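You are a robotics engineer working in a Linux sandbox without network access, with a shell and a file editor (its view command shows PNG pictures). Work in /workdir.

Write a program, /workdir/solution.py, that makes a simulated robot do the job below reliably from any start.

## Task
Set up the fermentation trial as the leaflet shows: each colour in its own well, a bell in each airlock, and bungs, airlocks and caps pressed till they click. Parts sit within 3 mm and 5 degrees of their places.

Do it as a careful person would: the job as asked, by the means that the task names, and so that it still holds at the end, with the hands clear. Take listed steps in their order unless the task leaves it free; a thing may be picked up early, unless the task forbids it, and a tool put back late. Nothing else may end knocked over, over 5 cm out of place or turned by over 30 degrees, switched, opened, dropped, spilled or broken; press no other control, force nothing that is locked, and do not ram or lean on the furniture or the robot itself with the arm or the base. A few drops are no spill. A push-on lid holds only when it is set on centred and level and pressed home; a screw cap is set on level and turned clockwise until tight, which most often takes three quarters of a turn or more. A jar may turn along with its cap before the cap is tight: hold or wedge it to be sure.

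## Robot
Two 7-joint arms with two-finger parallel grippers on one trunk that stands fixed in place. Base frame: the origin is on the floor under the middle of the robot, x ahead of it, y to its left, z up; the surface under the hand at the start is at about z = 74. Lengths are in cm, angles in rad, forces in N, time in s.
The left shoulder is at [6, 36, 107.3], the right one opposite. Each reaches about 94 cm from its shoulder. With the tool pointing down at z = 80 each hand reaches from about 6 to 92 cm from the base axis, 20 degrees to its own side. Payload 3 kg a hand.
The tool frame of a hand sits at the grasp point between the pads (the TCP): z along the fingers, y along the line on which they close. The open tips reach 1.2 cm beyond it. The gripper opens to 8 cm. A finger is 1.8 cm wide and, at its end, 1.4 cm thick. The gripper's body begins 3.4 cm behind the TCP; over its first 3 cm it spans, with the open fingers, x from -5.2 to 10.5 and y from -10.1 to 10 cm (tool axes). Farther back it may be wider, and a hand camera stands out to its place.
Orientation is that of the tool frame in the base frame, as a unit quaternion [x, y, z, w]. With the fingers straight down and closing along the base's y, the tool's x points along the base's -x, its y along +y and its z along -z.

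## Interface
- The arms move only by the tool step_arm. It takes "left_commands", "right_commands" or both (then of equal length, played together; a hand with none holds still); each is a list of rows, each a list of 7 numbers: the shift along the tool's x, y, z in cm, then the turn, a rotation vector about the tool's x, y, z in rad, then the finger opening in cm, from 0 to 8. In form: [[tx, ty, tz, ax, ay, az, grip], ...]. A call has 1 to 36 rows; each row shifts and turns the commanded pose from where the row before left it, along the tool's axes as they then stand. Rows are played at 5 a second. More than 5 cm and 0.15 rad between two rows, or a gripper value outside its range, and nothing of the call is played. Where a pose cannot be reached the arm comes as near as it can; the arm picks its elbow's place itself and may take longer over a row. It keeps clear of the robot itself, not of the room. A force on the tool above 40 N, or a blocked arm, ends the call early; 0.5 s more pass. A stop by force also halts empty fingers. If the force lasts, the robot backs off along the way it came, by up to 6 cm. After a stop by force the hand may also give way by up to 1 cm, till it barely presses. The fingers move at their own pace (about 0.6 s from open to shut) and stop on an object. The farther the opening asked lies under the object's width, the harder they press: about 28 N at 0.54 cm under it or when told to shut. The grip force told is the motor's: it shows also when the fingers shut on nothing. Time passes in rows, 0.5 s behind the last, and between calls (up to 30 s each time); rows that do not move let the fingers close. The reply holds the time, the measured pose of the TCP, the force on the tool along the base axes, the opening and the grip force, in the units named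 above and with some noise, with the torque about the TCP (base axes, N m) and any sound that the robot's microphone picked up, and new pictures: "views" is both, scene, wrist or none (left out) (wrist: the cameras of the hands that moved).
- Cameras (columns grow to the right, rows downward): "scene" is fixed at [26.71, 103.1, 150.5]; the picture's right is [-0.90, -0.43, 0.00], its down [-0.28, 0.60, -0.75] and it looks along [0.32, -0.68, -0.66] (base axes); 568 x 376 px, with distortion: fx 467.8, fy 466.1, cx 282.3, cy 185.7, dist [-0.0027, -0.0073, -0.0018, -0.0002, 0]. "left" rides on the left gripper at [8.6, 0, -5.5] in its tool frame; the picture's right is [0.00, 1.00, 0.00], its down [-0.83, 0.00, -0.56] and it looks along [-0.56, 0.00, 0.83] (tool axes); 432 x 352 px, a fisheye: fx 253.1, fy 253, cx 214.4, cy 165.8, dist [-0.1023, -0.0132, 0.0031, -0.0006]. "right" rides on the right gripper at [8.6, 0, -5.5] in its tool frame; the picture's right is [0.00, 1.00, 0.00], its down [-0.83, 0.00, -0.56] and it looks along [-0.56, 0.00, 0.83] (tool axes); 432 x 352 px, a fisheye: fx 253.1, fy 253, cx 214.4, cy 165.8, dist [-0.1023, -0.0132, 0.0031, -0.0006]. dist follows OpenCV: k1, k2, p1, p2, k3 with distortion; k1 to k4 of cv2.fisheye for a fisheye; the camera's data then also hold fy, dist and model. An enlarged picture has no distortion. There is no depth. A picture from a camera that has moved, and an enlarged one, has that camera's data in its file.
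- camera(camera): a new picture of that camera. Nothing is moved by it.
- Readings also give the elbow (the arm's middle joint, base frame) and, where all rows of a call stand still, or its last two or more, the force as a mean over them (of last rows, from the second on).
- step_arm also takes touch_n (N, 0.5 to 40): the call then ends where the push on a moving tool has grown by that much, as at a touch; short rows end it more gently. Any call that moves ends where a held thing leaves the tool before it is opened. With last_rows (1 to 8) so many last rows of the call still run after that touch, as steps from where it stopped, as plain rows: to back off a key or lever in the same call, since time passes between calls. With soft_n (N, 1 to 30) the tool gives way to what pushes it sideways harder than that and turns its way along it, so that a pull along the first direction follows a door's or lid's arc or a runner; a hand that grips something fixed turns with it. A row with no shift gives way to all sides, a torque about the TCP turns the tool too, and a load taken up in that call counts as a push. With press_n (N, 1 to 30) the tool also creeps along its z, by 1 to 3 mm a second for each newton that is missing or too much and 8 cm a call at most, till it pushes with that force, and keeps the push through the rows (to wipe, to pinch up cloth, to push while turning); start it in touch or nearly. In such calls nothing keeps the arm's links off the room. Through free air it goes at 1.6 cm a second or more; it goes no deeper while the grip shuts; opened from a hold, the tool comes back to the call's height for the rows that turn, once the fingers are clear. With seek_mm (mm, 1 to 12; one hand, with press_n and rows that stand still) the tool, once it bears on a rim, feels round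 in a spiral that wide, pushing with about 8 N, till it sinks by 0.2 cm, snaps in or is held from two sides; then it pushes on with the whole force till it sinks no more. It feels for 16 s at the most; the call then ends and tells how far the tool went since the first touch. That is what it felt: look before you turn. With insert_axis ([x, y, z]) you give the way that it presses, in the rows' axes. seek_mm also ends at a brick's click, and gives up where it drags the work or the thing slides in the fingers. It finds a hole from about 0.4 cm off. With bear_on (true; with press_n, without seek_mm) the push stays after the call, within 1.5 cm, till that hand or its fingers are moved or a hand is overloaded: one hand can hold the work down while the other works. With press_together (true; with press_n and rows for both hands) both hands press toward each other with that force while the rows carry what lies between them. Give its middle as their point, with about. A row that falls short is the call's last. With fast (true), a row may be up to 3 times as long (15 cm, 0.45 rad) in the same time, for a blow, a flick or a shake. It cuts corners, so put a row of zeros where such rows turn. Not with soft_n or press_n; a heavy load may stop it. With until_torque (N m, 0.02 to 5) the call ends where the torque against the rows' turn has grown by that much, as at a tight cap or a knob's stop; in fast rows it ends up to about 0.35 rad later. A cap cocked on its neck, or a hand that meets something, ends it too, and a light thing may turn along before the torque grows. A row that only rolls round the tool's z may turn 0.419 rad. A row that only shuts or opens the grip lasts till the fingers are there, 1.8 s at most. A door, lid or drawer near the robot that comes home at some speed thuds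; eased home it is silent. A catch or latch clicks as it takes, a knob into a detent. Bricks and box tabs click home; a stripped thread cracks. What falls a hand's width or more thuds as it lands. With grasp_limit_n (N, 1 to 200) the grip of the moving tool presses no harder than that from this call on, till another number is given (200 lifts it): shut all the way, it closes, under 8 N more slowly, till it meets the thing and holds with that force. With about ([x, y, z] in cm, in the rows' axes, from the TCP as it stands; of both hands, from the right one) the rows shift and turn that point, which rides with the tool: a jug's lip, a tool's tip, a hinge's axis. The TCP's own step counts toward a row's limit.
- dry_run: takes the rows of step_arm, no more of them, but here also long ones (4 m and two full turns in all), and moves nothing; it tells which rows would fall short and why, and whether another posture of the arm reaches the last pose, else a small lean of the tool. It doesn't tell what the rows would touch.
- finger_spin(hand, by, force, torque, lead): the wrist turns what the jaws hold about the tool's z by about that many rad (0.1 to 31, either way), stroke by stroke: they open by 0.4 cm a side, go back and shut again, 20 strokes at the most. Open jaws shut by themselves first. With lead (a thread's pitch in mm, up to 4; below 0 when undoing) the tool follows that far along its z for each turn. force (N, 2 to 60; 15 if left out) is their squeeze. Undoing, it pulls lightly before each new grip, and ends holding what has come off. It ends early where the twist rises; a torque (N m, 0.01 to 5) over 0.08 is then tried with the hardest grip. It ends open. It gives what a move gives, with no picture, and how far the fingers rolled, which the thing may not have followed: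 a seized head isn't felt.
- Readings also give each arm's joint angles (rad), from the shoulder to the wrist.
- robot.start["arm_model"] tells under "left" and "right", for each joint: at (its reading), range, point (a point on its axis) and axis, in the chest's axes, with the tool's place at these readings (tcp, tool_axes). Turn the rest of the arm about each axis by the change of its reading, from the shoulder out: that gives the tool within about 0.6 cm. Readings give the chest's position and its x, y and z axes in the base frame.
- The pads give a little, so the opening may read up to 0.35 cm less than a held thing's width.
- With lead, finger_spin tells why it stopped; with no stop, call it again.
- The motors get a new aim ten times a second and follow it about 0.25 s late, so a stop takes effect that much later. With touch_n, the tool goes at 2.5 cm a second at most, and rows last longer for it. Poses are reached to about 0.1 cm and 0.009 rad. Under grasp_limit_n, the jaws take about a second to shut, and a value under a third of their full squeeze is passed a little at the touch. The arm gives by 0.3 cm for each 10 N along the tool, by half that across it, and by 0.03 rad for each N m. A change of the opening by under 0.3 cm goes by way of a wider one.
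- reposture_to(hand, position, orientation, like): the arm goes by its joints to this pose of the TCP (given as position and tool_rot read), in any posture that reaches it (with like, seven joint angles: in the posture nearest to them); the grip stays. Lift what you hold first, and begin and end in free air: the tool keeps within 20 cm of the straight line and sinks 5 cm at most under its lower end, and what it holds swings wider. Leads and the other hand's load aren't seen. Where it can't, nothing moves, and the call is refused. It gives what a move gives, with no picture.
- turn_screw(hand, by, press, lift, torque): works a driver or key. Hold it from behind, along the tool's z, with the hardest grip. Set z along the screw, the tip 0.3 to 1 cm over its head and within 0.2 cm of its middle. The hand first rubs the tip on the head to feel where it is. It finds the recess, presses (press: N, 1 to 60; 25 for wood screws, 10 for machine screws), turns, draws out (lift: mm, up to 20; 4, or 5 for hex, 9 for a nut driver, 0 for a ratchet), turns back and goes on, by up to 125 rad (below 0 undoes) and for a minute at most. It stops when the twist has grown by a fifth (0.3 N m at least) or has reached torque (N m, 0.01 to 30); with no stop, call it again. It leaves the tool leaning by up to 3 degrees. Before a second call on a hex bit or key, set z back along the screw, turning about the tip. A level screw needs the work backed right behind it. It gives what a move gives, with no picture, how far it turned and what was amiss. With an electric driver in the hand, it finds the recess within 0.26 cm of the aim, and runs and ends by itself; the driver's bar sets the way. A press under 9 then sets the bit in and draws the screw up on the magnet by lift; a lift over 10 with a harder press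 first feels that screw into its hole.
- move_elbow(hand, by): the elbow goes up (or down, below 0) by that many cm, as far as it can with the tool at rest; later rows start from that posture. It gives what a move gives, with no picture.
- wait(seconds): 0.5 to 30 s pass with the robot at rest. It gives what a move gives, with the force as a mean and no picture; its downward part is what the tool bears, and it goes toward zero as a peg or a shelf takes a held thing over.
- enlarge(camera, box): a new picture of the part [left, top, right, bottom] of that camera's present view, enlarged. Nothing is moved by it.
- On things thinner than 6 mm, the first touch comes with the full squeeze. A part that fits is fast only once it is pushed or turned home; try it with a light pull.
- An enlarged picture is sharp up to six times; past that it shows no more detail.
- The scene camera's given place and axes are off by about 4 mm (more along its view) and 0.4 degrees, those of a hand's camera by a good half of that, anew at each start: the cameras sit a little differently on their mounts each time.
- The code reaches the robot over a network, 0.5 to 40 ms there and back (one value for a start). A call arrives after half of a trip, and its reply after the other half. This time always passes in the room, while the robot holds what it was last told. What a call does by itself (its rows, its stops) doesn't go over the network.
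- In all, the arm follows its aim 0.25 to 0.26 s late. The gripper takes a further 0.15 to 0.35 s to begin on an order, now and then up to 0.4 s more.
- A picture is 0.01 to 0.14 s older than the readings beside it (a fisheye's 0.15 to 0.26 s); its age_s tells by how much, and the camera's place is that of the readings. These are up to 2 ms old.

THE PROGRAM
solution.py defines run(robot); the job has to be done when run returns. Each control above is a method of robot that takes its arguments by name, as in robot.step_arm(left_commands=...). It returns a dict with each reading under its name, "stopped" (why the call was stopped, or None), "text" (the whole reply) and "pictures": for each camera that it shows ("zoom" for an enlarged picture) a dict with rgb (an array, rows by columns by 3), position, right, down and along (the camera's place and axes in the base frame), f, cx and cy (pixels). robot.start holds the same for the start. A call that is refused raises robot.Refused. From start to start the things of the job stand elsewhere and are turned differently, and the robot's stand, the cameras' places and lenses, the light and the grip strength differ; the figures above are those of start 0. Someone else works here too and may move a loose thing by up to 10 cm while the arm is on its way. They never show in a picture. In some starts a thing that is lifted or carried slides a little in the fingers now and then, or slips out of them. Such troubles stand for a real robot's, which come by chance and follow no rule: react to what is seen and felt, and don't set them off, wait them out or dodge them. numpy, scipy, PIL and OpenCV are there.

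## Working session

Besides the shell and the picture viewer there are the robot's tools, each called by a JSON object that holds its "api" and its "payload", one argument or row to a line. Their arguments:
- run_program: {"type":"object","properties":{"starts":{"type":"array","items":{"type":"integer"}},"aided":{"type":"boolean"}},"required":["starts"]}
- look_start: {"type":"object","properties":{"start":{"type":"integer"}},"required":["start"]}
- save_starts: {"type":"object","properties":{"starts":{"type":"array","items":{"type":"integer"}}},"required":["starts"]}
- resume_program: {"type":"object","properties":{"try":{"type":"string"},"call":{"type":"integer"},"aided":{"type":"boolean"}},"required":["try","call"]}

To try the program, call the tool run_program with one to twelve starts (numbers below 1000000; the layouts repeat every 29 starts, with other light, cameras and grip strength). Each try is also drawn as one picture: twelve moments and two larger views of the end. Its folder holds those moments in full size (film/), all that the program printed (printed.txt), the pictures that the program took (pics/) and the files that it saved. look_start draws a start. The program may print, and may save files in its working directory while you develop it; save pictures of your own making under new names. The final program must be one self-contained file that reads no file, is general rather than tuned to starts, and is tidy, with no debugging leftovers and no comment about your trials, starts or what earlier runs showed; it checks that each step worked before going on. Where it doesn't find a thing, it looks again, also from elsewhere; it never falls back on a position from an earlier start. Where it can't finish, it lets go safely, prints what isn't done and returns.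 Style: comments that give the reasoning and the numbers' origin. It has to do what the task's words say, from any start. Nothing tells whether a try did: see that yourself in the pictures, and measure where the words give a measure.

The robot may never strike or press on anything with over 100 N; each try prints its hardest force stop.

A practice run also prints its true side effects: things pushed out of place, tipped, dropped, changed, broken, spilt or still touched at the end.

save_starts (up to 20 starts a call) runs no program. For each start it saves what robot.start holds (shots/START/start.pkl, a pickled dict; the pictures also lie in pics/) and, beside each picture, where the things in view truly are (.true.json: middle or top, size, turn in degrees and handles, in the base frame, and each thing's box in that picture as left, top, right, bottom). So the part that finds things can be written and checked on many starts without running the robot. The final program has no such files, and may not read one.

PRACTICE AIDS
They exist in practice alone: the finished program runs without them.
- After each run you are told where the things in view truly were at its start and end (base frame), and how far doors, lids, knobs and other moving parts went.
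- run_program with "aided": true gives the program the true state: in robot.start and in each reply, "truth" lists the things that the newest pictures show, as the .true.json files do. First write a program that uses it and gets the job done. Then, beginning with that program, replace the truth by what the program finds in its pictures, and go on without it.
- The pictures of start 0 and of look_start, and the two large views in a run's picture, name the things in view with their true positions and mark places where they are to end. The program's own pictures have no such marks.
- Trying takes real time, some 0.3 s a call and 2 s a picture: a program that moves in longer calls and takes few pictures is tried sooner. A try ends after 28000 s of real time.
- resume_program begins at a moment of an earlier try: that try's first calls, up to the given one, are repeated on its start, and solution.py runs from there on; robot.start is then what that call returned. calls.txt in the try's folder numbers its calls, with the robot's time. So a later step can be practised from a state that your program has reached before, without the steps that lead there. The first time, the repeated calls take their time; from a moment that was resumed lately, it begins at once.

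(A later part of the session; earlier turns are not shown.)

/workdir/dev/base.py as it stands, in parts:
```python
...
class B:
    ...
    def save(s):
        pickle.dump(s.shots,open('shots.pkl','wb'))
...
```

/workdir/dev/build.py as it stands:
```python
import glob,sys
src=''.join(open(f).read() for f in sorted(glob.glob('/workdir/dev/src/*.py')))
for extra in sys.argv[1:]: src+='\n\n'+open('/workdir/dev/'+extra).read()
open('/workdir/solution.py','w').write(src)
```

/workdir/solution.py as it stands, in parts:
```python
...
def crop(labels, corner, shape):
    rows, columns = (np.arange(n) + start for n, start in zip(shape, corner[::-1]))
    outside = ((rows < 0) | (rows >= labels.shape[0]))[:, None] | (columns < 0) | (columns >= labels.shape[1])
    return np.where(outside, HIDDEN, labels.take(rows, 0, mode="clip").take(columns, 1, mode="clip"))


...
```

```bash
cd /workdir/dev; python build.py; python lint.py; wc -l ../solution.py; awk 'length>120' ../solution.py | head; grep -n "slide\|Trouble" ../runs/050_start125/printed.txt | cut -c1-200; diff <(cat solution_048.py) ../solution.py
```

```text
unused def run
returns lower
returns confirm
attrs never read set()
2122 lines
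2121 ../solution.py
10:PRESS slide red bung [62.6 29.4 75.6] [0. 0. 1.]
14:Trouble t253 Changed the red bung had to be slid into the open
20:PRESS slide blue airlock [ 83.6 -16.3  77.7] [0. 0. 1.]
21:PRESS slide result False
1324a1325,1345
> def way_out(arms, part, things, table):
>     """A move that takes a part between the fingers in any direction, and a shift to more room; or None."""
>     grasp = Grasp(np.eye(4), 0.0, 8.0, 0.0, False)
>     leans = [leaning(0.3 + finger_reach(tilt), tilt, short) for tilt in range(-60, 61, 10) for short in (0, 0.5)]
>     tools = np.array([shift(*part.middle()[:2], TABLE_Z) @ turn("z", spin) @ lean
>                       for spin in range(0, 360, 6) for lean in leans])
>     # An airlock's whole length fits between the open fingers with 0.3 cm to spare.
>     tools = tools[clearance(carry(tools, surface(finger_solids(grasp.opening), 0.6)), [part]) > 0.2]
>     moves = [Move(cost, arm, grasp, tool, roll) for arm in arms if len(tools)
>              for tool, cost, roll in zip(tools, *rate_tools(arm, part, grasp, tools, things)) if np.isfinite(cost)]
>     slides = np.array([[shift(*far * way) for far in (2, 4, 6, 8, 10)] for way in circle(16)])
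>     points = surface(part.solids(), 1.0)
>     for move in sorted(moves, key=lambda move: move.cost)[:5]:
>         costs = [(rate_tools(move.arm, part, grasp, slide @ move.tool, things)[0]
>                   + crowding(clearance(carry(slide, points), things), 0.2)).sum()
>                  + ramp(-table.inside(carry(slide[-1], points)).min(), -12, -4) for slide in slides]
>         if np.isfinite(min(costs)):
>             return move, slides[np.argmin(costs), -1]
>     return None
> 
> 
1685,1686c1706,1707
<     def grip(arm, part, grasp, tool):
<         """Go down from over the tool pose and shut the fingers on the part."""
---
>     def reach_down(arm, part, tool):
>         """Go down from over the tool pose until the part is between the fingers."""
1693d1713
<         arm.shut_on(part, grasp)
1711c1731,1732
<         self.grip(arm, part, grasp, tool)
---
>         self.reach_down(arm, part, tool)
>         arm.shut_on(part, grasp)
1931c1952,1953
<         self.grip(arm, part, move.grasp, move.tool)
---
>         self.reach_down(arm, part, move.tool)
>         arm.shut_on(part, move.grasp)
1979a2002,2018
>     def slide_out(self, part):
>         """Slide a part that no proper grasp fits to where it has more room; returns False if there is no way."""
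>         plan = way_out(self.arms, part, self.scene.things(part), self.scene.table)
>         if not plan:
>             return False
>         move, slide = plan
>         arm = move.arm
>         self.hover(arm, move.tool, move.grasp.opening)
>         self.reach_down(arm, part, move.tool)
>         try:
>             arm.set_grip(0.0)
>             arm.play([slide @ shift(z=0.1) @ arm.command], pace=0.5, touch_n=8)
>         finally:
>             arm.set_grip(move.grasp.opening)
>         arm.rise(HOVER)
>         raise Changed(f"the {part} had to be slid into the open")      # the fingers may have turned it
> 
2015c2054,2055
<         elif not any(remedy(part) for remedy in (self.relocate, self.clear_way_to) for _, part in wanted):
---
>         elif not any(remedy(part) for remedy in (self.relocate, self.clear_way_to, self.slide_out)
>                      for _, part in wanted):
```

{"api": "run_program", "payload": {
  "starts": [1020,1021,1022,1023,1024,1025,1026,1027,1028,1029],
  "aided": false
}}

```text
start 1020: the program ran to its end; ended at 988 s after 569 calls; force stops 0; side effects: none; picture: runs/051_start1020/film.png
truly, at the start (base frame, cm): bottle block middle [67.8, 21.2, 79.9], turned -93.0 degrees; neck plate middle [78.2, 19.2, 76.0], turned -87.0 degrees; red label bottle middle [64.1, 64.2, 79.9], turned 96.0 degrees; airlock bell middle [86.0, -6.8, 75.4], turned -148.0 degrees; green label bottle middle [76.9, 60.2, 79.9], turned -18.0 degrees; airlock bell middle [64.0, -18.3, 75.4], turned 172.0 degrees; blue label bottle middle [60.4, 48.5, 79.9], turned 73.0 degrees; airlock bell middle [80.5, -29.4, 75.4], turned -178.0 degrees; red bung middle [64.4, 56.6, 75.5], turned 14.0 degrees; red airlock middle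 [61.7, -10.2, 77.7], turned 148.0 degrees; red dust cap middle [55.1, -16.4, 74.7], turned -100.0 degrees; green bung middle [70.0, 47.2, 75.5], turned 1.0 degrees; green airlock middle [45.7, -20.9, 77.7], turned 129.0 degrees; green dust cap middle [58.8, -3.3, 74.7], turned 7.0 degrees; blue bung middle [50.1, 28.3, 75.5], turned 34.0 degrees; blue airlock middle [60.9, -28.4, 77.7], turned 152.0 degrees
truly, at the end (base frame, cm): bottle block middle [67.8, 21.2, 79.9], turned -93.0 degrees; neck plate middle [67.9, 21.2, 84.2], turned -93.0 degrees; red label bottle middle [68.2, 29.7, 80.7], turned 39.0 degrees; airlock bell middle [68.4, 29.7, 91.0], turned -109.0 degrees; green label bottle middle [67.9, 21.1, 80.7], turned -56.0 degrees; airlock bell middle [68.0, 21.0, 91.0], turned -132.0 degrees; blue label bottle middle [67.4, 12.8, 80.7], turned -20.0 degrees; airlock bell middle [67.5, 12.7, 91.0], turned -86.0 degrees; red bung middle [68.2, 29.7, 86.6], turned -19.0 degrees; red airlock middle [68.2, 29.7, 89.6], turned 145.0 degrees; red dust cap middle [68.2, 29.7, 93.2], turned -61.0 degrees; green bung middle [67.9, 21.1, 86.6], turned -27.0 degrees; green airlock middle [67.9, 21.1, 89.6], turned 180.0 degrees; green dust cap middle [67.9, 21.1, 93.2], turned 43.0 degrees; blue bung middle [67.4, 12.8, 86.6], turned 19.0 degrees; blue airlock middle [67.4, 12.8, 89.6], turned 53.0 degrees
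Trying again: something unknown lies near [ 45. -48.].
Trying again: something unknown lies near [ 62. -48.].
The trial is set up.

start 1021: the program ran to its end; ended at 1099 s after 604 calls; force stops 0; side effects: none; picture: runs/051_start1021/film.png
truly, at the start (base frame, cm): bottle block middle [67.2, 5.9, 79.9], turned -94.0 degrees; neck plate middle [78.5, 6.4, 76.0], turned -89.0 degrees; red label bottle middle [70.6, 34.8, 79.9], turned -155.0 degrees; airlock bell middle [71.6, -38.2, 75.4], turned -114.0 degrees; green label bottle middle [56.4, 51.4, 79.9], turned 144.0 degrees; airlock bell middle [47.3, 9.4, 75.4], turned 152.0 degrees; blue label bottle middle [51.0, 41.3, 79.9], turned -18.0 degrees; airlock bell middle [67.6, -17.5, 75.4], turned -170.0 degrees; red bung middle [59.0, 26.1, 75.5], turned 84.0 degrees; red airlock middle [87.1, -28.2, 77.7], turned -147.0 degrees; red dust cap middle [58.6, -16.2, 74.7], turned -36.0 degrees; green bung middle [71.5, 41.8, 75.5], turned -93.0 degrees; green airlock middle [55.5, -5.7, 77.7], turned -179.0 degrees; green dust cap middle [48.0, -19.2, 74.7], turned 117.0 degrees; blue bung middle [53.3, 5.5, 75.5], turned -80.0 degrees; blue airlock middle [94.4, -30.7, 77.7], turned 145.0 degrees
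truly, at the end (base frame, cm): bottle block middle [67.2, 5.9, 79.9], turned -94.0 degrees; neck plate middle [67.2, 5.9, 84.2], turned 86.0 degrees; red label bottle middle [67.9, 14.4, 80.7], turned 158.0 degrees; airlock bell middle [67.1, 6.0, 91.0], turned -78.0 degrees; green label bottle middle [67.1, 5.9, 80.7], turned 98.0 degrees; airlock bell middle [66.6, -2.4, 91.0], turned 124.0 degrees; blue label bottle middle [66.6, -2.5, 80.7], turned -76.0 degrees; airlock bell middle [67.9, 14.6, 91.0], turned 172.0 degrees; red bung middle [67.9, 14.4, 86.6], turned 62.0 degrees; red airlock middle [67.9, 14.4, 89.6], turned -146.0 degrees; red dust cap middle [67.9, 14.4, 93.2], turned -10.0 degrees; green bung middle [67.1, 5.9, 86.6], turned -129.0 degrees; green airlock middle [67.1, 5.9, 89.6], turned 176.0 degrees; green dust cap middle [67.1, 5.9, 93.2], turned 142.0 degrees; blue bung middle [66.6, -2.5, 86.6], turned -90.0 degrees; blue airlock middle [66.6, -2.5, 89.6], turned -156.0 degrees
Trying again: the plate did not come up with the hand.
The plate has slipped out of the fingers.
Trying again: the plate did not come up with the hand.
The plate has slipped out of the fingers.
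The trial is set up.

start 1022: the program ran to its end; ended at 881 s after 480 calls; force stops 0; side effects: none; picture: runs/051_start1022/film.png
truly, at the start (base frame, cm): bottle block middle [55.6, 11.2, 79.9], turned -15.0 degrees; neck plate middle [78.3, 4.5, 76.0], turned -91.0 degrees; red label bottle middle [59.8, 31.1, 79.9], turned -71.0 degrees; airlock bell middle [73.0, -47.3, 75.4], turned -43.0 degrees; green label bottle middle [42.1, 27.2, 79.9], turned -99.0 degrees; airlock bell middle [54.0, -8.0, 75.4], turned 41.0 degrees; blue label bottle middle [53.2, 43.1, 79.9], turned 48.0 degrees; airlock bell middle [62.7, -25.5, 75.4], turned -161.0 degrees; red bung middle [72.8, 45.3, 75.5], turned -47.0 degrees; red airlock middle [95.4, -32.8, 77.7], turned 9.0 degrees; red dust cap middle [56.1, -29.3, 74.7], turned -1.0 degrees; green bung middle [64.1, -3.4, 75.5], turned -127.0 degrees; green airlock middle [90.0, -26.6, 77.7], turned 16.0 degrees; green dust cap middle [41.5, -13.6, 74.7], turned -20.0 degrees; blue bung middle [72.6, 24.2, 75.5], turned 121.0 degrees; blue airlock middle [66.8, -15.3, 77.7], turned 32.0 degrees
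truly, at the end (base frame, cm): bottle block middle [55.6, 11.2, 79.9], turned -15.0 degrees; neck plate middle [55.6, 11.2, 84.2], turned 165.0 degrees; red label bottle middle [47.4, 13.4, 80.7], turned -92.0 degrees; airlock bell middle [47.4, 13.3, 91.0], turned 20.0 degrees; green label bottle middle [55.5, 11.2, 80.7], turned -127.0 degrees; airlock bell middle [55.5, 11.2, 91.0], turned 67.0 degrees; blue label bottle middle [63.8, 9.1, 80.7], turned 33.0 degrees; airlock bell middle [63.8, 9.1, 91.0], turned -139.0 degrees; red bung middle [47.4, 13.4, 86.6], turned -87.0 degrees; red airlock middle [47.4, 13.4, 89.6], turned 18.0 degrees; red dust cap middle [47.4, 13.4, 93.2], turned 43.0 degrees; green bung middle [55.5, 11.2, 86.6], turned -112.0 degrees; green airlock middle [55.5, 11.2, 89.6], turned 73.0 degrees; green dust cap middle [55.5, 11.2, 93.2], turned 19.0 degrees; blue bung middle [63.8, 9.1, 86.6], turned 105.0 degrees; blue airlock middle [63.8, 9.1, 89.6], turned 10.0 degrees
The trial is set up.

start 1023: the program ran to its end; ended at 904 s after 504 calls; force stops 0; side effects: none; picture: runs/051_start1023/film.png
truly, at the start (base frame, cm): bottle block middle [56.9, -0.1, 79.9], turned 44.0 degrees; neck plate middle [76.8, -2.9, 76.0], turned -90.0 degrees; red label bottle middle [68.0, 28.6, 79.9], turned 157.0 degrees; airlock bell middle [66.8, -35.8, 75.4], turned -160.0 degrees; green label bottle middle [69.7, 43.2, 79.9], turned 103.0 degrees; airlock bell middle [48.9, -22.1, 75.4], turned 67.0 degrees; blue label bottle middle [85.5, 37.5, 79.9], turned -134.0 degrees; airlock bell middle [69.3, -23.6, 75.4], turned -108.0 degrees; red bung middle [75.7, 19.9, 75.5], turned 97.0 degrees; red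 airlock middle [58.8, -35.1, 77.7], turned 12.0 degrees; red dust cap middle [51.8, -44.2, 74.7], turned -42.0 degrees; green bung middle [55.7, 26.7, 75.5], turned 179.0 degrees; green airlock middle [93.7, -31.5, 77.7], turned -30.0 degrees; green dust cap middle [63.5, -21.9, 74.7], turned -15.0 degrees; blue bung middle [75.6, 26.3, 75.5], turned 121.0 degrees; blue airlock middle [45.5, -28.1, 77.7], turned -166.0 degrees
truly, at the end (base frame, cm): bottle block middle [56.9, -0.1, 79.9], turned 44.0 degrees; neck plate middle [56.8, 0.0, 84.2], turned -136.0 degrees; red label bottle middle [50.8, -6.0, 80.7], turned 117.0 degrees; airlock bell middle [56.9, -0.2, 91.0], turned -128.0 degrees; green label bottle middle [56.8, -0.1, 80.7], turned 58.0 degrees; airlock bell middle [63.0, 6.0, 91.0], turned 105.0 degrees; blue label bottle middle [63.0, 6.0, 80.7], turned -119.0 degrees; airlock bell middle [50.8, -6.0, 91.0], turned -87.0 degrees; red bung middle [50.8, -6.0, 86.6], turned 75.0 degrees; red airlock middle [50.8, -6.0, 89.6], turned 50.0 degrees; red dust cap middle [50.8, -6.0, 93.2], turned 2.0 degrees; green bung middle [56.8, -0.1, 86.6], turned 152.0 degrees; green airlock middle [56.8, -0.1, 89.6], turned -76.0 degrees; green dust cap middle [56.8, -0.1, 93.2], turned 5.0 degrees; blue bung middle [63.0, 6.0, 86.6], turned 99.0 degrees; blue airlock middle [63.0, 6.0, 89.6], turned -128.0 degrees
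Trying again: the fingers shut to 0.0 cm on the green bung.
The trial is set up.

start 1024: the program ran to its end; ended at 1069 s after 541 calls; force stops 0; side effects: none; picture: runs/051_start1024/film.png
truly, at the start (base frame, cm): bottle block middle [70.6, 3.5, 79.9], turned -80.0 degrees; neck plate middle [83.1, 5.7, 76.0], turned -90.0 degrees; red label bottle middle [82.7, 36.9, 79.9], turned 99.0 degrees; airlock bell middle [60.2, -1.2, 75.4], turned -96.0 degrees; green label bottle middle [77.4, 46.4, 79.9], turned 93.0 degrees; airlock bell middle [87.4, -30.1, 75.4], turned 81.0 degrees; blue label bottle middle [54.2, 40.5, 79.9], turned -46.0 degrees; airlock bell middle [88.6, -22.9, 75.4], turned 70.0 degrees; red bung middle [62.7, 29.6, 75.5], turned -132.0 degrees; red airlock middle [84.8, -35.1, 75.6], turned 92.0 degrees; red dust cap middle [52.8, -30.5, 74.7], turned 135.0 degrees; green bung middle [53.7, 20.0, 75.5], turned 127.0 degrees; green airlock middle [69.9, -30.1, 77.7], turned -135.0 degrees; green dust cap middle [70.0, -22.2, 74.7], turned 1.0 degrees; blue bung middle [69.2, 35.7, 75.5], turned 177.0 degrees; blue airlock middle [83.5, -16.2, 77.7], turned -132.0 degrees
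truly, at the end (base frame, cm): bottle block middle [70.6, 3.5, 79.9], turned -80.0 degrees; neck plate middle [70.6, 3.5, 84.2], turned -80.0 degrees; red label bottle middle [69.1, 11.8, 80.7], turned 74.0 degrees; airlock bell middle [72.1, -4.8, 91.0], turned -110.0 degrees; green label bottle middle [70.7, 3.4, 80.7], turned 49.0 degrees; airlock bell middle [70.7, 3.4, 91.0], turned 103.0 degrees; blue label bottle middle [72.2, -4.8, 80.7], turned -36.0 degrees; airlock bell middle [69.2, 12.0, 91.0], turned 93.0 degrees; red bung middle [69.1, 11.8, 86.6], turned -146.0 degrees; red airlock middle [69.1, 11.8, 89.6], turned 16.0 degrees; red dust cap middle [69.1, 11.8, 93.2], turned -137.0 degrees; green bung middle [70.7, 3.4, 86.6], turned 101.0 degrees; green airlock middle [70.7, 3.4, 89.6], turned -108.0 degrees; green dust cap middle [70.7, 3.4, 93.2], turned -62.0 degrees; blue bung middle [72.2, -4.8, 86.6], turned -34.0 degrees; blue airlock middle [72.2, -4.8, 89.6], turned 173.0 degrees
The trial is set up.

start 1025: the program ran to its end; ended at 861 s after 476 calls; force stops 0; side effects: none; picture: runs/051_start1025/film.png
truly, at the start (base frame, cm): bottle block middle [65.8, 14.3, 79.9], turned -92.0 degrees; neck plate middle [77.6, 8.8, 76.0], turned -94.0 degrees; red label bottle middle [69.4, 47.7, 79.9], turned -14.0 degrees; airlock bell middle [59.5, -21.3, 75.4], turned 77.0 degrees; green label bottle middle [49.1, 47.0, 79.9], turned 77.0 degrees; airlock bell middle [65.8, -27.7, 75.4], turned 173.0 degrees; blue label bottle middle [50.4, 11.9, 79.9], turned 82.0 degrees; airlock bell middle [63.1, -17.0, 75.4], turned -173.0 degrees; red bung middle [69.8, 39.9, 75.5], turned 119.0 degrees; red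 airlock middle [49.1, -21.5, 77.7], turned -7.0 degrees; red dust cap middle [44.0, -5.3, 74.7], turned -138.0 degrees; green bung middle [62.2, 36.5, 75.5], turned 40.0 degrees; green airlock middle [93.9, -17.3, 77.7], turned 130.0 degrees; green dust cap middle [57.5, -15.7, 74.7], turned -77.0 degrees; blue bung middle [80.9, 33.0, 75.5], turned 53.0 degrees; blue airlock middle [94.6, -29.9, 77.7], turned 178.0 degrees
truly, at the end (base frame, cm): bottle block middle [65.8, 14.3, 79.9], turned -92.0 degrees; neck plate middle [65.7, 14.4, 84.2], turned -92.0 degrees; red label bottle middle [66.2, 22.9, 80.7], turned -83.0 degrees; airlock bell middle [66.2, 23.0, 91.0], turned 112.0 degrees; green label bottle middle [65.8, 14.4, 80.7], turned 45.0 degrees; airlock bell middle [65.9, 14.4, 91.0], turned -21.0 degrees; blue label bottle middle [65.5, 5.8, 80.7], turned 85.0 degrees; airlock bell middle [65.6, 5.8, 91.0], turned -169.0 degrees; red bung middle [66.2, 22.9, 86.6], turned 110.0 degrees; red airlock middle [66.2, 22.9, 89.6], turned 39.0 degrees; red dust cap middle [66.2, 22.9, 93.2], turned -129.0 degrees; green bung middle [65.8, 14.4, 86.6], turned 13.0 degrees; green airlock middle [65.8, 14.4, 89.6], turned 103.0 degrees; green dust cap middle [65.8, 14.4, 93.2], turned -43.0 degrees; blue bung middle [65.5, 5.8, 86.6], turned 27.0 degrees; blue airlock middle [65.5, 5.8, 89.6], turned 176.0 degrees
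The trial is set up.

start 1026: the program ran to its end; ended at 818 s after 468 calls; force stops 0; side effects: none; picture: runs/051_start1026/film.png
truly, at the start (base frame, cm): bottle block middle [66.8, 18.6, 79.9], turned -90.0 degrees; neck plate middle [77.7, 19.6, 76.0], turned -89.0 degrees; red label bottle middle [47.2, 60.7, 79.9], turned 122.0 degrees; airlock bell middle [55.7, -5.8, 75.4], turned 108.0 degrees; green label bottle middle [61.8, 58.1, 79.9], turned -75.0 degrees; airlock bell middle [61.0, -7.1, 75.4], turned 171.0 degrees; blue label bottle middle [51.5, 22.5, 79.9], turned 139.0 degrees; airlock bell middle [45.2, 11.7, 75.4], turned 64.0 degrees; red bung middle [58.5, 41.6, 75.5], turned 3.0 degrees; red airlock middle [68.7, -2.2, 77.7], turned -158.0 degrees; red dust cap middle [48.0, -21.1, 74.7], turned 74.0 degrees; green bung middle [76.3, 39.5, 75.5], turned 25.0 degrees; green airlock middle [62.7, -13.9, 77.7], turned 10.0 degrees; green dust cap middle [56.4, -0.1, 74.7], turned 10.0 degrees; blue bung middle [49.7, 38.1, 75.5], turned -109.0 degrees; blue airlock middle [89.6, -17.8, 77.7], turned 2.0 degrees
truly, at the end (base frame, cm): bottle block middle [66.8, 18.6, 79.9], turned -90.0 degrees; neck plate middle [66.8, 18.6, 84.2], turned -90.0 degrees; red label bottle middle [66.8, 27.1, 80.7], turned 38.0 degrees; airlock bell middle [66.7, 27.0, 91.0], turned 144.0 degrees; green label bottle middle [66.7, 18.6, 80.7], turned -122.0 degrees; airlock bell middle [67.0, 10.2, 91.0], turned -165.0 degrees; blue label bottle middle [66.9, 10.1, 80.7], turned 134.0 degrees; airlock bell middle [66.9, 18.5, 91.0], turned 95.0 degrees; red bung middle [66.8, 27.1, 86.6], turned -3.0 degrees; red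 airlock middle [66.8, 27.1, 89.6], turned -133.0 degrees; red dust cap middle [66.8, 27.1, 93.2], turned 123.0 degrees; green bung middle [66.7, 18.6, 86.6], turned 14.0 degrees; green airlock middle [66.7, 18.6, 89.6], turned 46.0 degrees; green dust cap middle [66.7, 18.6, 93.2], turned 35.0 degrees; blue bung middle [66.9, 10.1, 86.6], turned -132.0 degrees; blue airlock middle [66.9, 10.1, 89.6], turned 26.0 degrees
The trial is set up.

start 1027: the program ran to its end; ended at 849 s after 458 calls; force stops 0; side effects: none; picture: runs/051_start1027/film.png
truly, at the start (base frame, cm): bottle block middle [61.3, 13.6, 79.9], turned -90.0 degrees; neck plate middle [78.5, 15.0, 76.0], turned -90.0 degrees; red label bottle middle [73.0, 47.6, 79.9], turned 103.0 degrees; airlock bell middle [84.5, -22.7, 75.4], turned 129.0 degrees; green label bottle middle [66.1, 64.9, 79.9], turned -29.0 degrees; airlock bell middle [51.2, 15.2, 75.4], turned 28.0 degrees; blue label bottle middle [70.9, 20.0, 79.9], turned -86.0 degrees; airlock bell middle [71.2, 3.0, 75.4], turned -12.0 degrees; red bung middle [56.0, 39.7, 75.5], turned -131.0 degrees; red airlock middle [87.2, -9.1, 77.7], turned -132.0 degrees; red dust cap middle [44.0, -13.9, 74.7], turned -85.0 degrees; green bung middle [73.9, 54.8, 75.5], turned 171.0 degrees; green airlock middle [78.2, -35.3, 77.7], turned 9.0 degrees; green dust cap middle [64.4, -27.2, 74.7], turned 101.0 degrees; blue bung middle [68.5, 34.6, 75.5], turned 70.0 degrees; blue airlock middle [67.8, -19.2, 77.7], turned 79.0 degrees
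truly, at the end (base frame, cm): bottle block middle [61.3, 13.6, 79.9], turned -90.0 degrees; neck plate middle [61.4, 13.6, 84.2], turned -90.0 degrees; red label bottle middle [61.3, 22.1, 80.7], turned 79.0 degrees; airlock bell middle [61.4, 5.0, 91.0], turned 148.0 degrees; green label bottle middle [61.3, 13.6, 80.7], turned -83.0 degrees; airlock bell middle [61.4, 13.6, 91.0], turned -14.0 degrees; blue label bottle middle [61.4, 5.0, 80.7], turned -98.0 degrees; airlock bell middle [61.4, 22.2, 91.0], turned 23.0 degrees; red bung middle [61.3, 22.1, 86.6], turned -151.0 degrees; red airlock middle [61.3, 22.1, 89.6], turned -151.0 degrees; red dust cap middle [61.3, 22.1, 93.2], turned -62.0 degrees; green bung middle [61.3, 13.6, 86.6], turned 142.0 degrees; green airlock middle [61.3, 13.6, 89.6], turned 52.0 degrees; green dust cap middle [61.3, 13.6, 93.2], turned 131.0 degrees; blue bung middle [61.4, 5.0, 86.6], turned 28.0 degrees; blue airlock middle [61.4, 5.0, 89.6], turned 102.0 degrees
The trial is set up.

start 1028: the program ran to its end; ended at 2354 s after 1203 calls; force stops 0; side effects: none; picture: runs/051_start1028/film.png
truly, at the start (base frame, cm): bottle block middle [49.7, 2.6, 79.9], turned -8.0 degrees; neck plate middle [78.5, 0.0, 76.0], turned -90.0 degrees; red label bottle middle [77.7, 23.8, 79.9], turned 113.0 degrees; airlock bell middle [57.3, -8.1, 75.4], turned 139.0 degrees; green label bottle middle [89.6, 37.7, 79.9], turned 176.0 degrees; airlock bell middle [53.8, -37.6, 75.4], turned 84.0 degrees; blue label bottle middle [80.0, 41.9, 79.9], turned 55.0 degrees; airlock bell middle [44.1, -21.9, 75.4], turned 134.0 degrees; red bung middle [51.4, 27.3, 75.5], turned -133.0 degrees; red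 airlock middle [61.1, -16.5, 77.7], turned 132.0 degrees; red dust cap middle [64.6, -25.4, 74.7], turned -21.0 degrees; green bung middle [63.0, 28.9, 75.5], turned -179.0 degrees; green airlock middle [68.8, -18.9, 77.7], turned -179.0 degrees; green dust cap middle [45.3, -11.4, 74.7], turned 179.0 degrees; blue bung middle [67.4, 40.7, 75.5], turned 20.0 degrees; blue airlock middle [54.7, -45.2, 77.7], turned -116.0 degrees
truly, at the end (base frame, cm): bottle block middle [49.7, 2.6, 79.9], turned -8.0 degrees; neck plate middle [49.7, 2.6, 84.2], turned -8.0 degrees; red label bottle middle [41.3, 3.9, 80.7], turned 80.0 degrees; airlock bell middle [41.5, 3.9, 91.0], turned -43.0 degrees; green label bottle middle [49.7, 2.6, 80.7], turned -168.0 degrees; airlock bell middle [58.2, 1.3, 91.0], turned 111.0 degrees; blue label bottle middle [58.1, 1.4, 80.7], turned -38.0 degrees; airlock bell middle [49.8, 2.7, 91.0], turned 164.0 degrees; red bung middle [41.3, 3.9, 86.6], turned -143.0 degrees; red airlock middle [41.3, 3.9, 89.6], turned 7.0 degrees; red dust cap middle [41.3, 3.9, 93.2], turned 12.0 degrees; green bung middle [49.7, 2.6, 86.6], turned 150.0 degrees; green airlock middle [49.7, 2.6, 89.6], turned 44.0 degrees; green dust cap middle [49.7, 2.6, 93.2], turned 130.0 degrees; blue bung middle [58.1, 1.4, 86.6], turned -23.0 degrees; blue airlock middle [58.1, 1.4, 89.6], turned -65.0 degrees
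Trying again: the right arm stopped short.
The plate has slipped out of the fingers.
Trying again: the left arm stopped short.
The plate has slipped out of the fingers.
Trying again: no grasp was found for the plate.
Trying again: no grasp was found for the plate.
Trying again: no grasp was found for the plate.
Trying again: no grasp was found for the plate.
Trying again: no grasp was found for the plate.
Trying again: no grasp was found for the plate.
Trying again: the right arm stopped short.
The plate has slipped out of the fingers.
Trying again: something unknown lies near [ 62. -23.].
Trying again: the right arm stopped short.
The red airlock has slipped out of the fingers.
Trying again: the green airlock had to be slid into the open.
Trying again: seen from close by, the yellow bell needs another grasp.
The trial is set up.

start 1029: the program ran to its end; ended at 856 s after 472 calls; force stops 0; side effects: none; picture: runs/051_start1029/film.png
truly, at the start (base frame, cm): bottle block middle [65.8, 10.9, 79.9], turned -98.0 degrees; neck plate middle [77.6, 11.1, 76.0], turned -88.0 degrees; red label bottle middle [62.6, 35.6, 79.9], turned -124.0 degrees; airlock bell middle [46.2, -17.6, 75.4], turned 170.0 degrees; green label bottle middle [75.9, 39.4, 79.9], turned -99.0 degrees; airlock bell middle [68.1, -15.8, 75.4], turned -52.0 degrees; blue label bottle middle [48.5, 33.9, 79.9], turned 83.0 degrees; airlock bell middle [53.0, -33.5, 75.4], turned -36.0 degrees; red bung middle [65.5, 47.3, 75.5], turned -32.0 degrees; red airlock middle [65.8, -22.6, 77.7], turned 10.0 degrees; red dust cap middle [45.5, -3.3, 74.7], turned -95.0 degrees; green bung middle [44.4, 9.1, 75.5], turned -63.0 degrees; green airlock middle [94.3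, -19.0, 77.7], turned 41.0 degrees; green dust cap middle [54.7, -19.6, 74.7], turned 25.0 degrees; blue bung middle [49.5, 42.3, 75.5], turned -101.0 degrees; blue airlock middle [44.2, -34.0, 77.7], turned 106.0 degrees
truly, at the end (base frame, cm): bottle block middle [65.8, 10.9, 79.9], turned -98.0 degrees; neck plate middle [65.8, 10.9, 84.2], turned -97.0 degrees; red label bottle middle [66.9, 19.4, 80.7], turned -138.0 degrees; airlock bell middle [65.9, 10.9, 91.0], turned -173.0 degrees; green label bottle middle [65.8, 10.9, 80.7], turned -131.0 degrees; airlock bell middle [66.9, 19.3, 91.0], turned -23.0 degrees; blue label bottle middle [64.6, 2.4, 80.7], turned 94.0 degrees; airlock bell middle [64.6, 2.4, 91.0], turned -8.0 degrees; red bung middle [66.9, 19.4, 86.6], turned -63.0 degrees; red airlock middle [66.9, 19.4, 89.6], turned -172.0 degrees; red dust cap middle [66.9, 19.4, 93.2], turned -96.0 degrees; green bung middle [65.8, 10.9, 86.6], turned -82.0 degrees; green airlock middle [65.8, 10.9, 89.6], turned -9.0 degrees; green dust cap middle [65.8, 10.9, 93.2], turned 113.0 degrees; blue bung middle [64.6, 2.4, 86.6], turned -138.0 degrees; blue airlock middle [64.6, 2.4, 89.6], turned 134.0 degrees
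The trial is set up.
```

```bash
cd /workdir; ls runs/051_start1020 runs/051_start1020/film; cmp <(cd dev; cat ../solution.py) runs/051_start1020/solution.py 2>&1 | head -2; python -c "
from PIL import Image
print(Image.open('runs/051_start1020/film.png').size)"
```

```text
runs/051_start1020:
calls.txt
film
film.png
pics
printed.txt
solution.py

runs/051_start1020/film:
00_0s.png
01_36s.png
02_71s.png
03_109s.png
04_169s.png
05_235s.png
06_329s.png
07_412s.png
08_576s.png
09_795s.png
10_889s.png
11_988s.png
(1280, 1000)
```

View /workdir/runs/051_start1028/film.png

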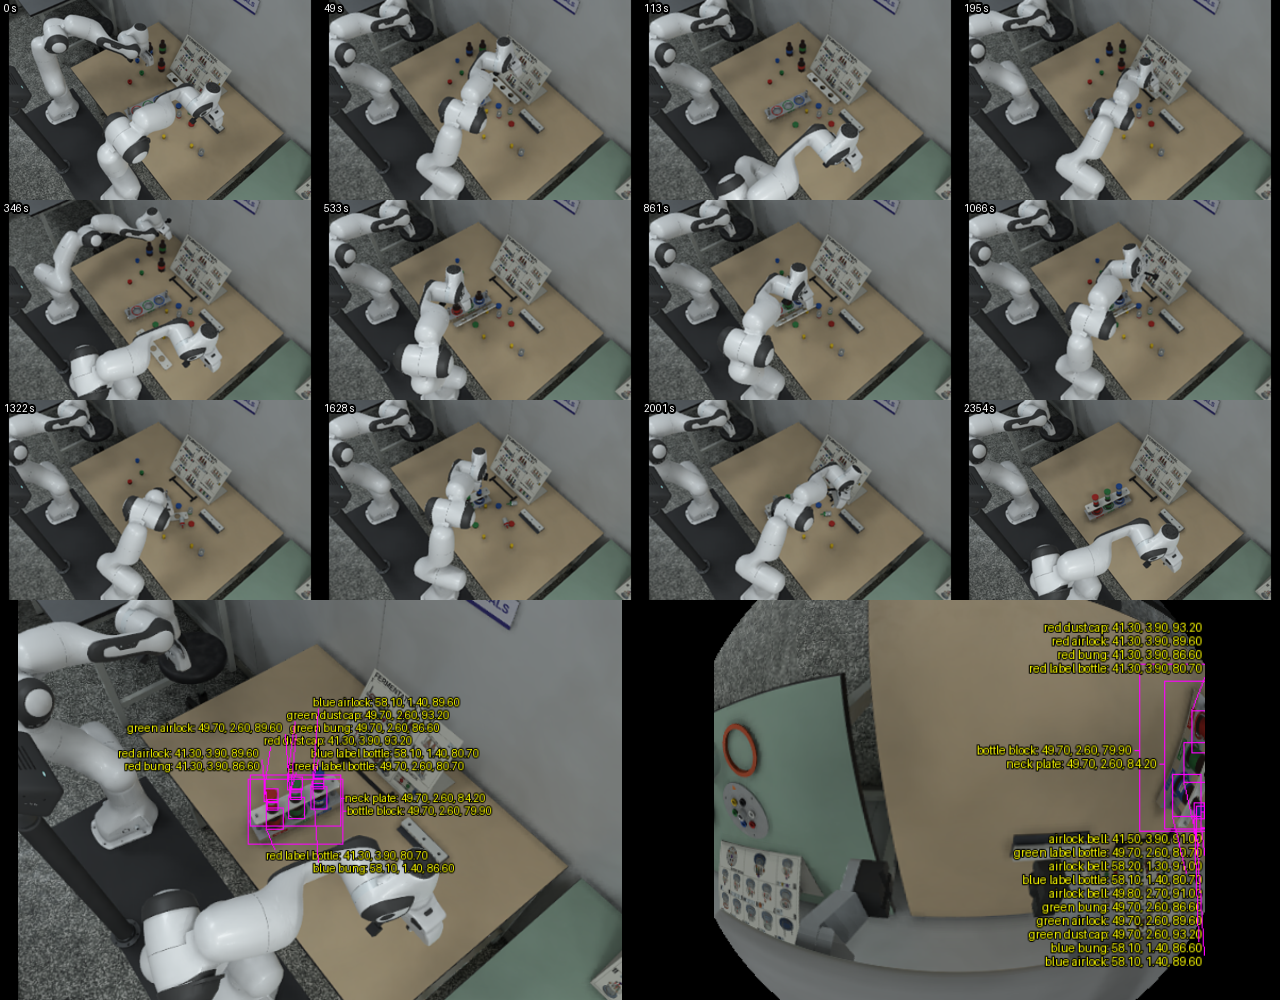

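```bash
cd /workdir; python - <<'EOF'
from PIL import Image, ImageDraw
import glob
S=Image.new('RGB',(5*400,2*400))
for i,s in enumerate(range(1020,1030)):
    im=Image.open(sorted(glob.glob(f'runs/051_start{s}/film/*'))[-1]).convert('RGB'); w,h=im.size
    c=im.crop((int(w*.33),int(h*.25),int(w*.33)+int(h*.45),int(h*.70))).resize((400,400),Image.LANCZOS)
    ImageDraw.Draw(c).text((4,4),str(s),fill='yellow'); S.paste(c,(i%5*400,i//5*400))
S.save('pics/ends.png'); print(w,h)
EOF
cmp solution.py runs/051_start1029/solution.py && echo same; grep -n -i "open(\|truth\|pickle\|start [0-9]\|run [0-9]" solution.py | head; grep -h -o "heard[^|]*" runs/051_start1028/calls.txt | sort | uniq -c | head
```

```text
640 400
same
```

View /workdir/pics/ends.png

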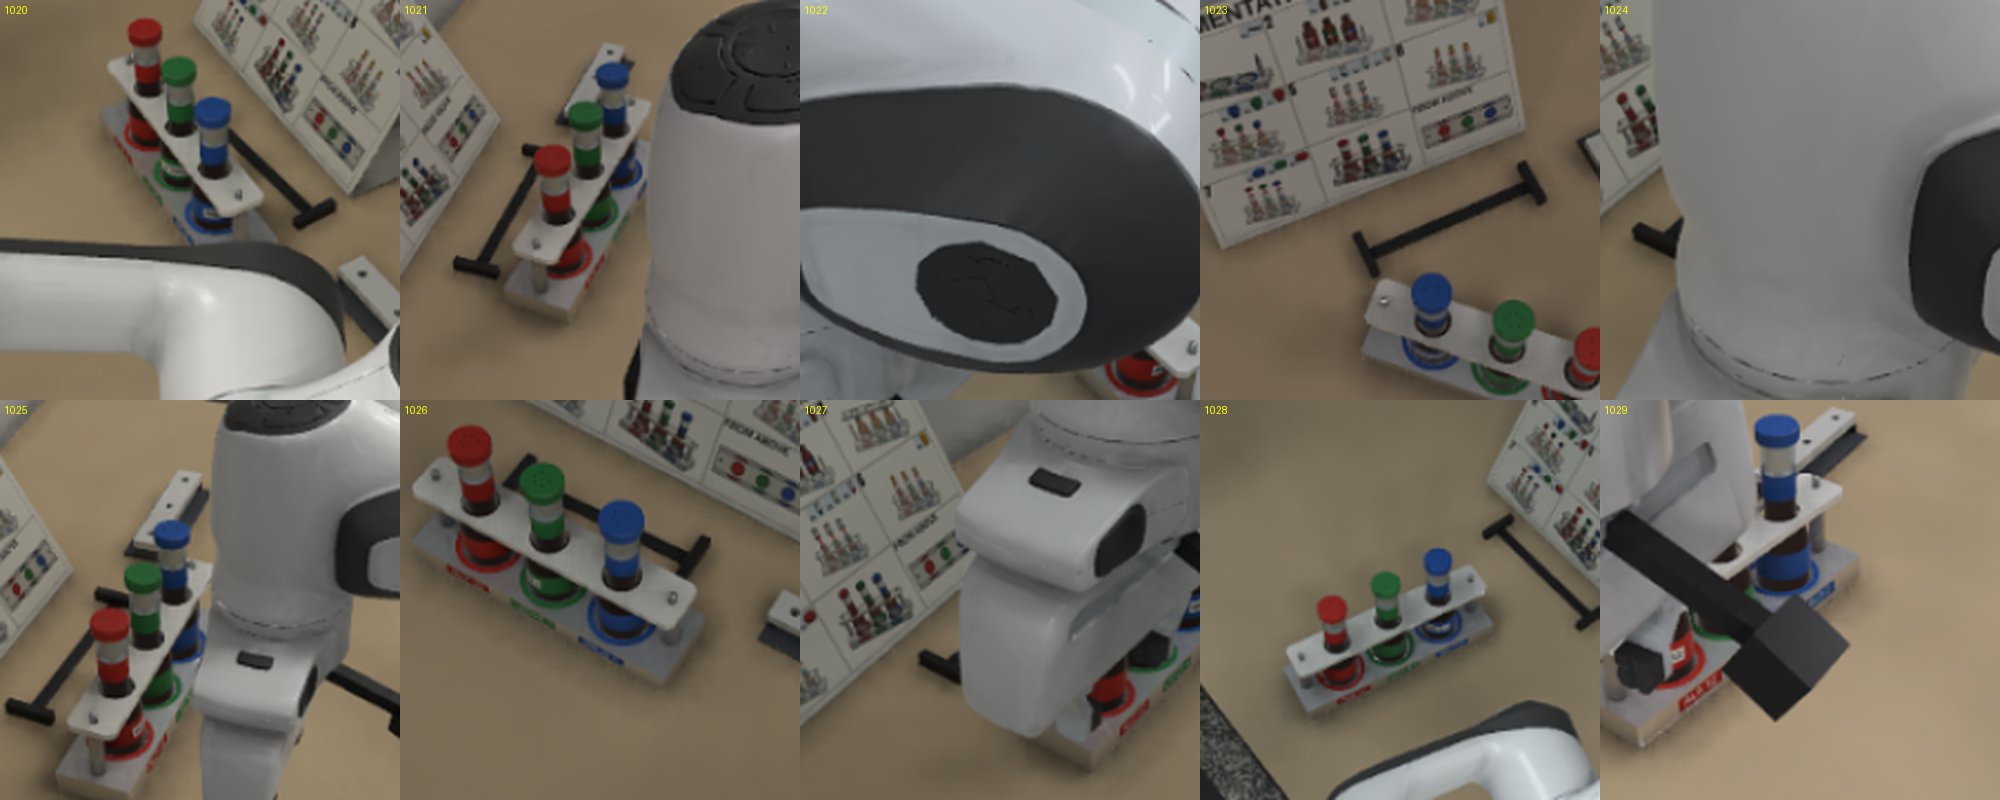

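```bash
cd /workdir; python - <<'EOF'
from PIL import Image, ImageDraw
import glob
S=Image.new('RGB',(6*300,3*300))
for r,s in enumerate((1022,1024,1027)):
    fs=sorted(glob.glob(f'runs/051_start{s}/pics/*.png')+glob.glob(f'runs/051_start{s}/pics/*.jpg'))
    z=[f for f in fs if 'zoom' in f]
    print(s,len(fs),fs[-2:])
    for i,f in enumerate([z[-9],z[-5],z[-1]]+fs[-4:-1]):
        c=Image.open(f).convert('RGB').resize((300,300)); ImageDraw.Draw(c).text((4,4),f'{s} '+f.split('/')[-1],fill='yellow'); S.paste(c,(i*300,r*300))
S.save('pics/ends2.png')
EOF
```

```text
1022 114 ['runs/051_start1022/pics/519_zoom.png', 'runs/051_start1022/pics/526_zoom.png']
1024 130 ['runs/051_start1024/pics/582_zoom.png', 'runs/051_start1024/pics/589_zoom.png']
1027 110 ['runs/051_start1027/pics/495_zoom.png', 'runs/051_start1027/pics/504_zoom.png']
```

View /workdir/pics/ends2.png

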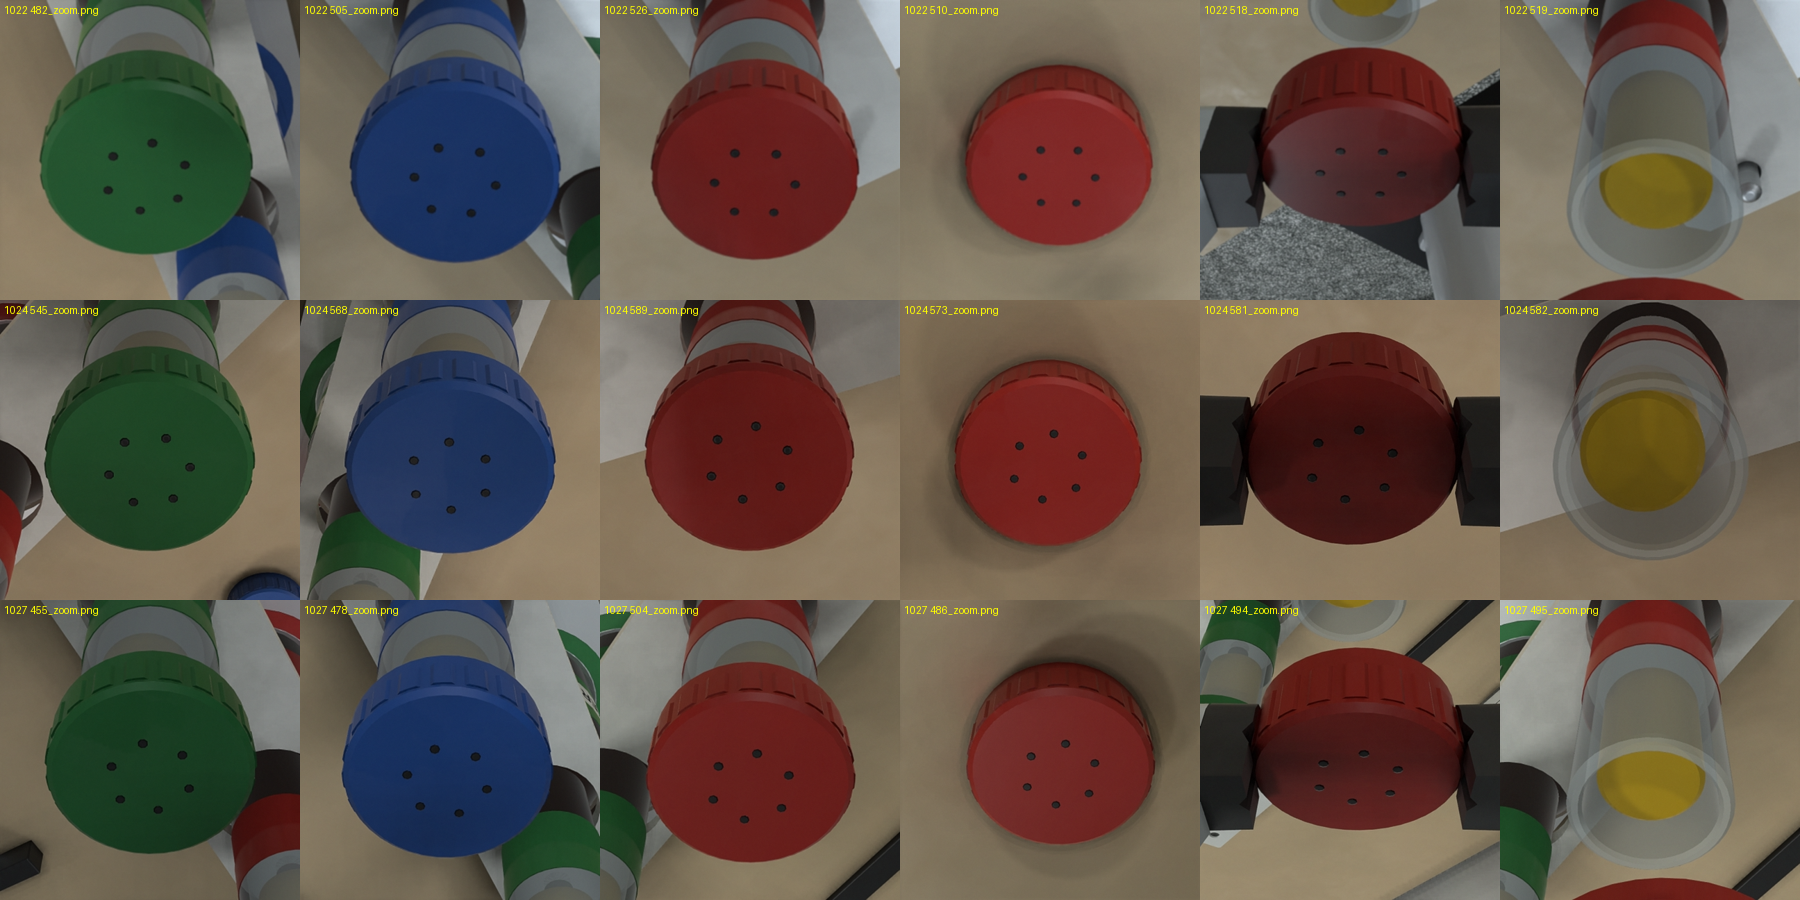

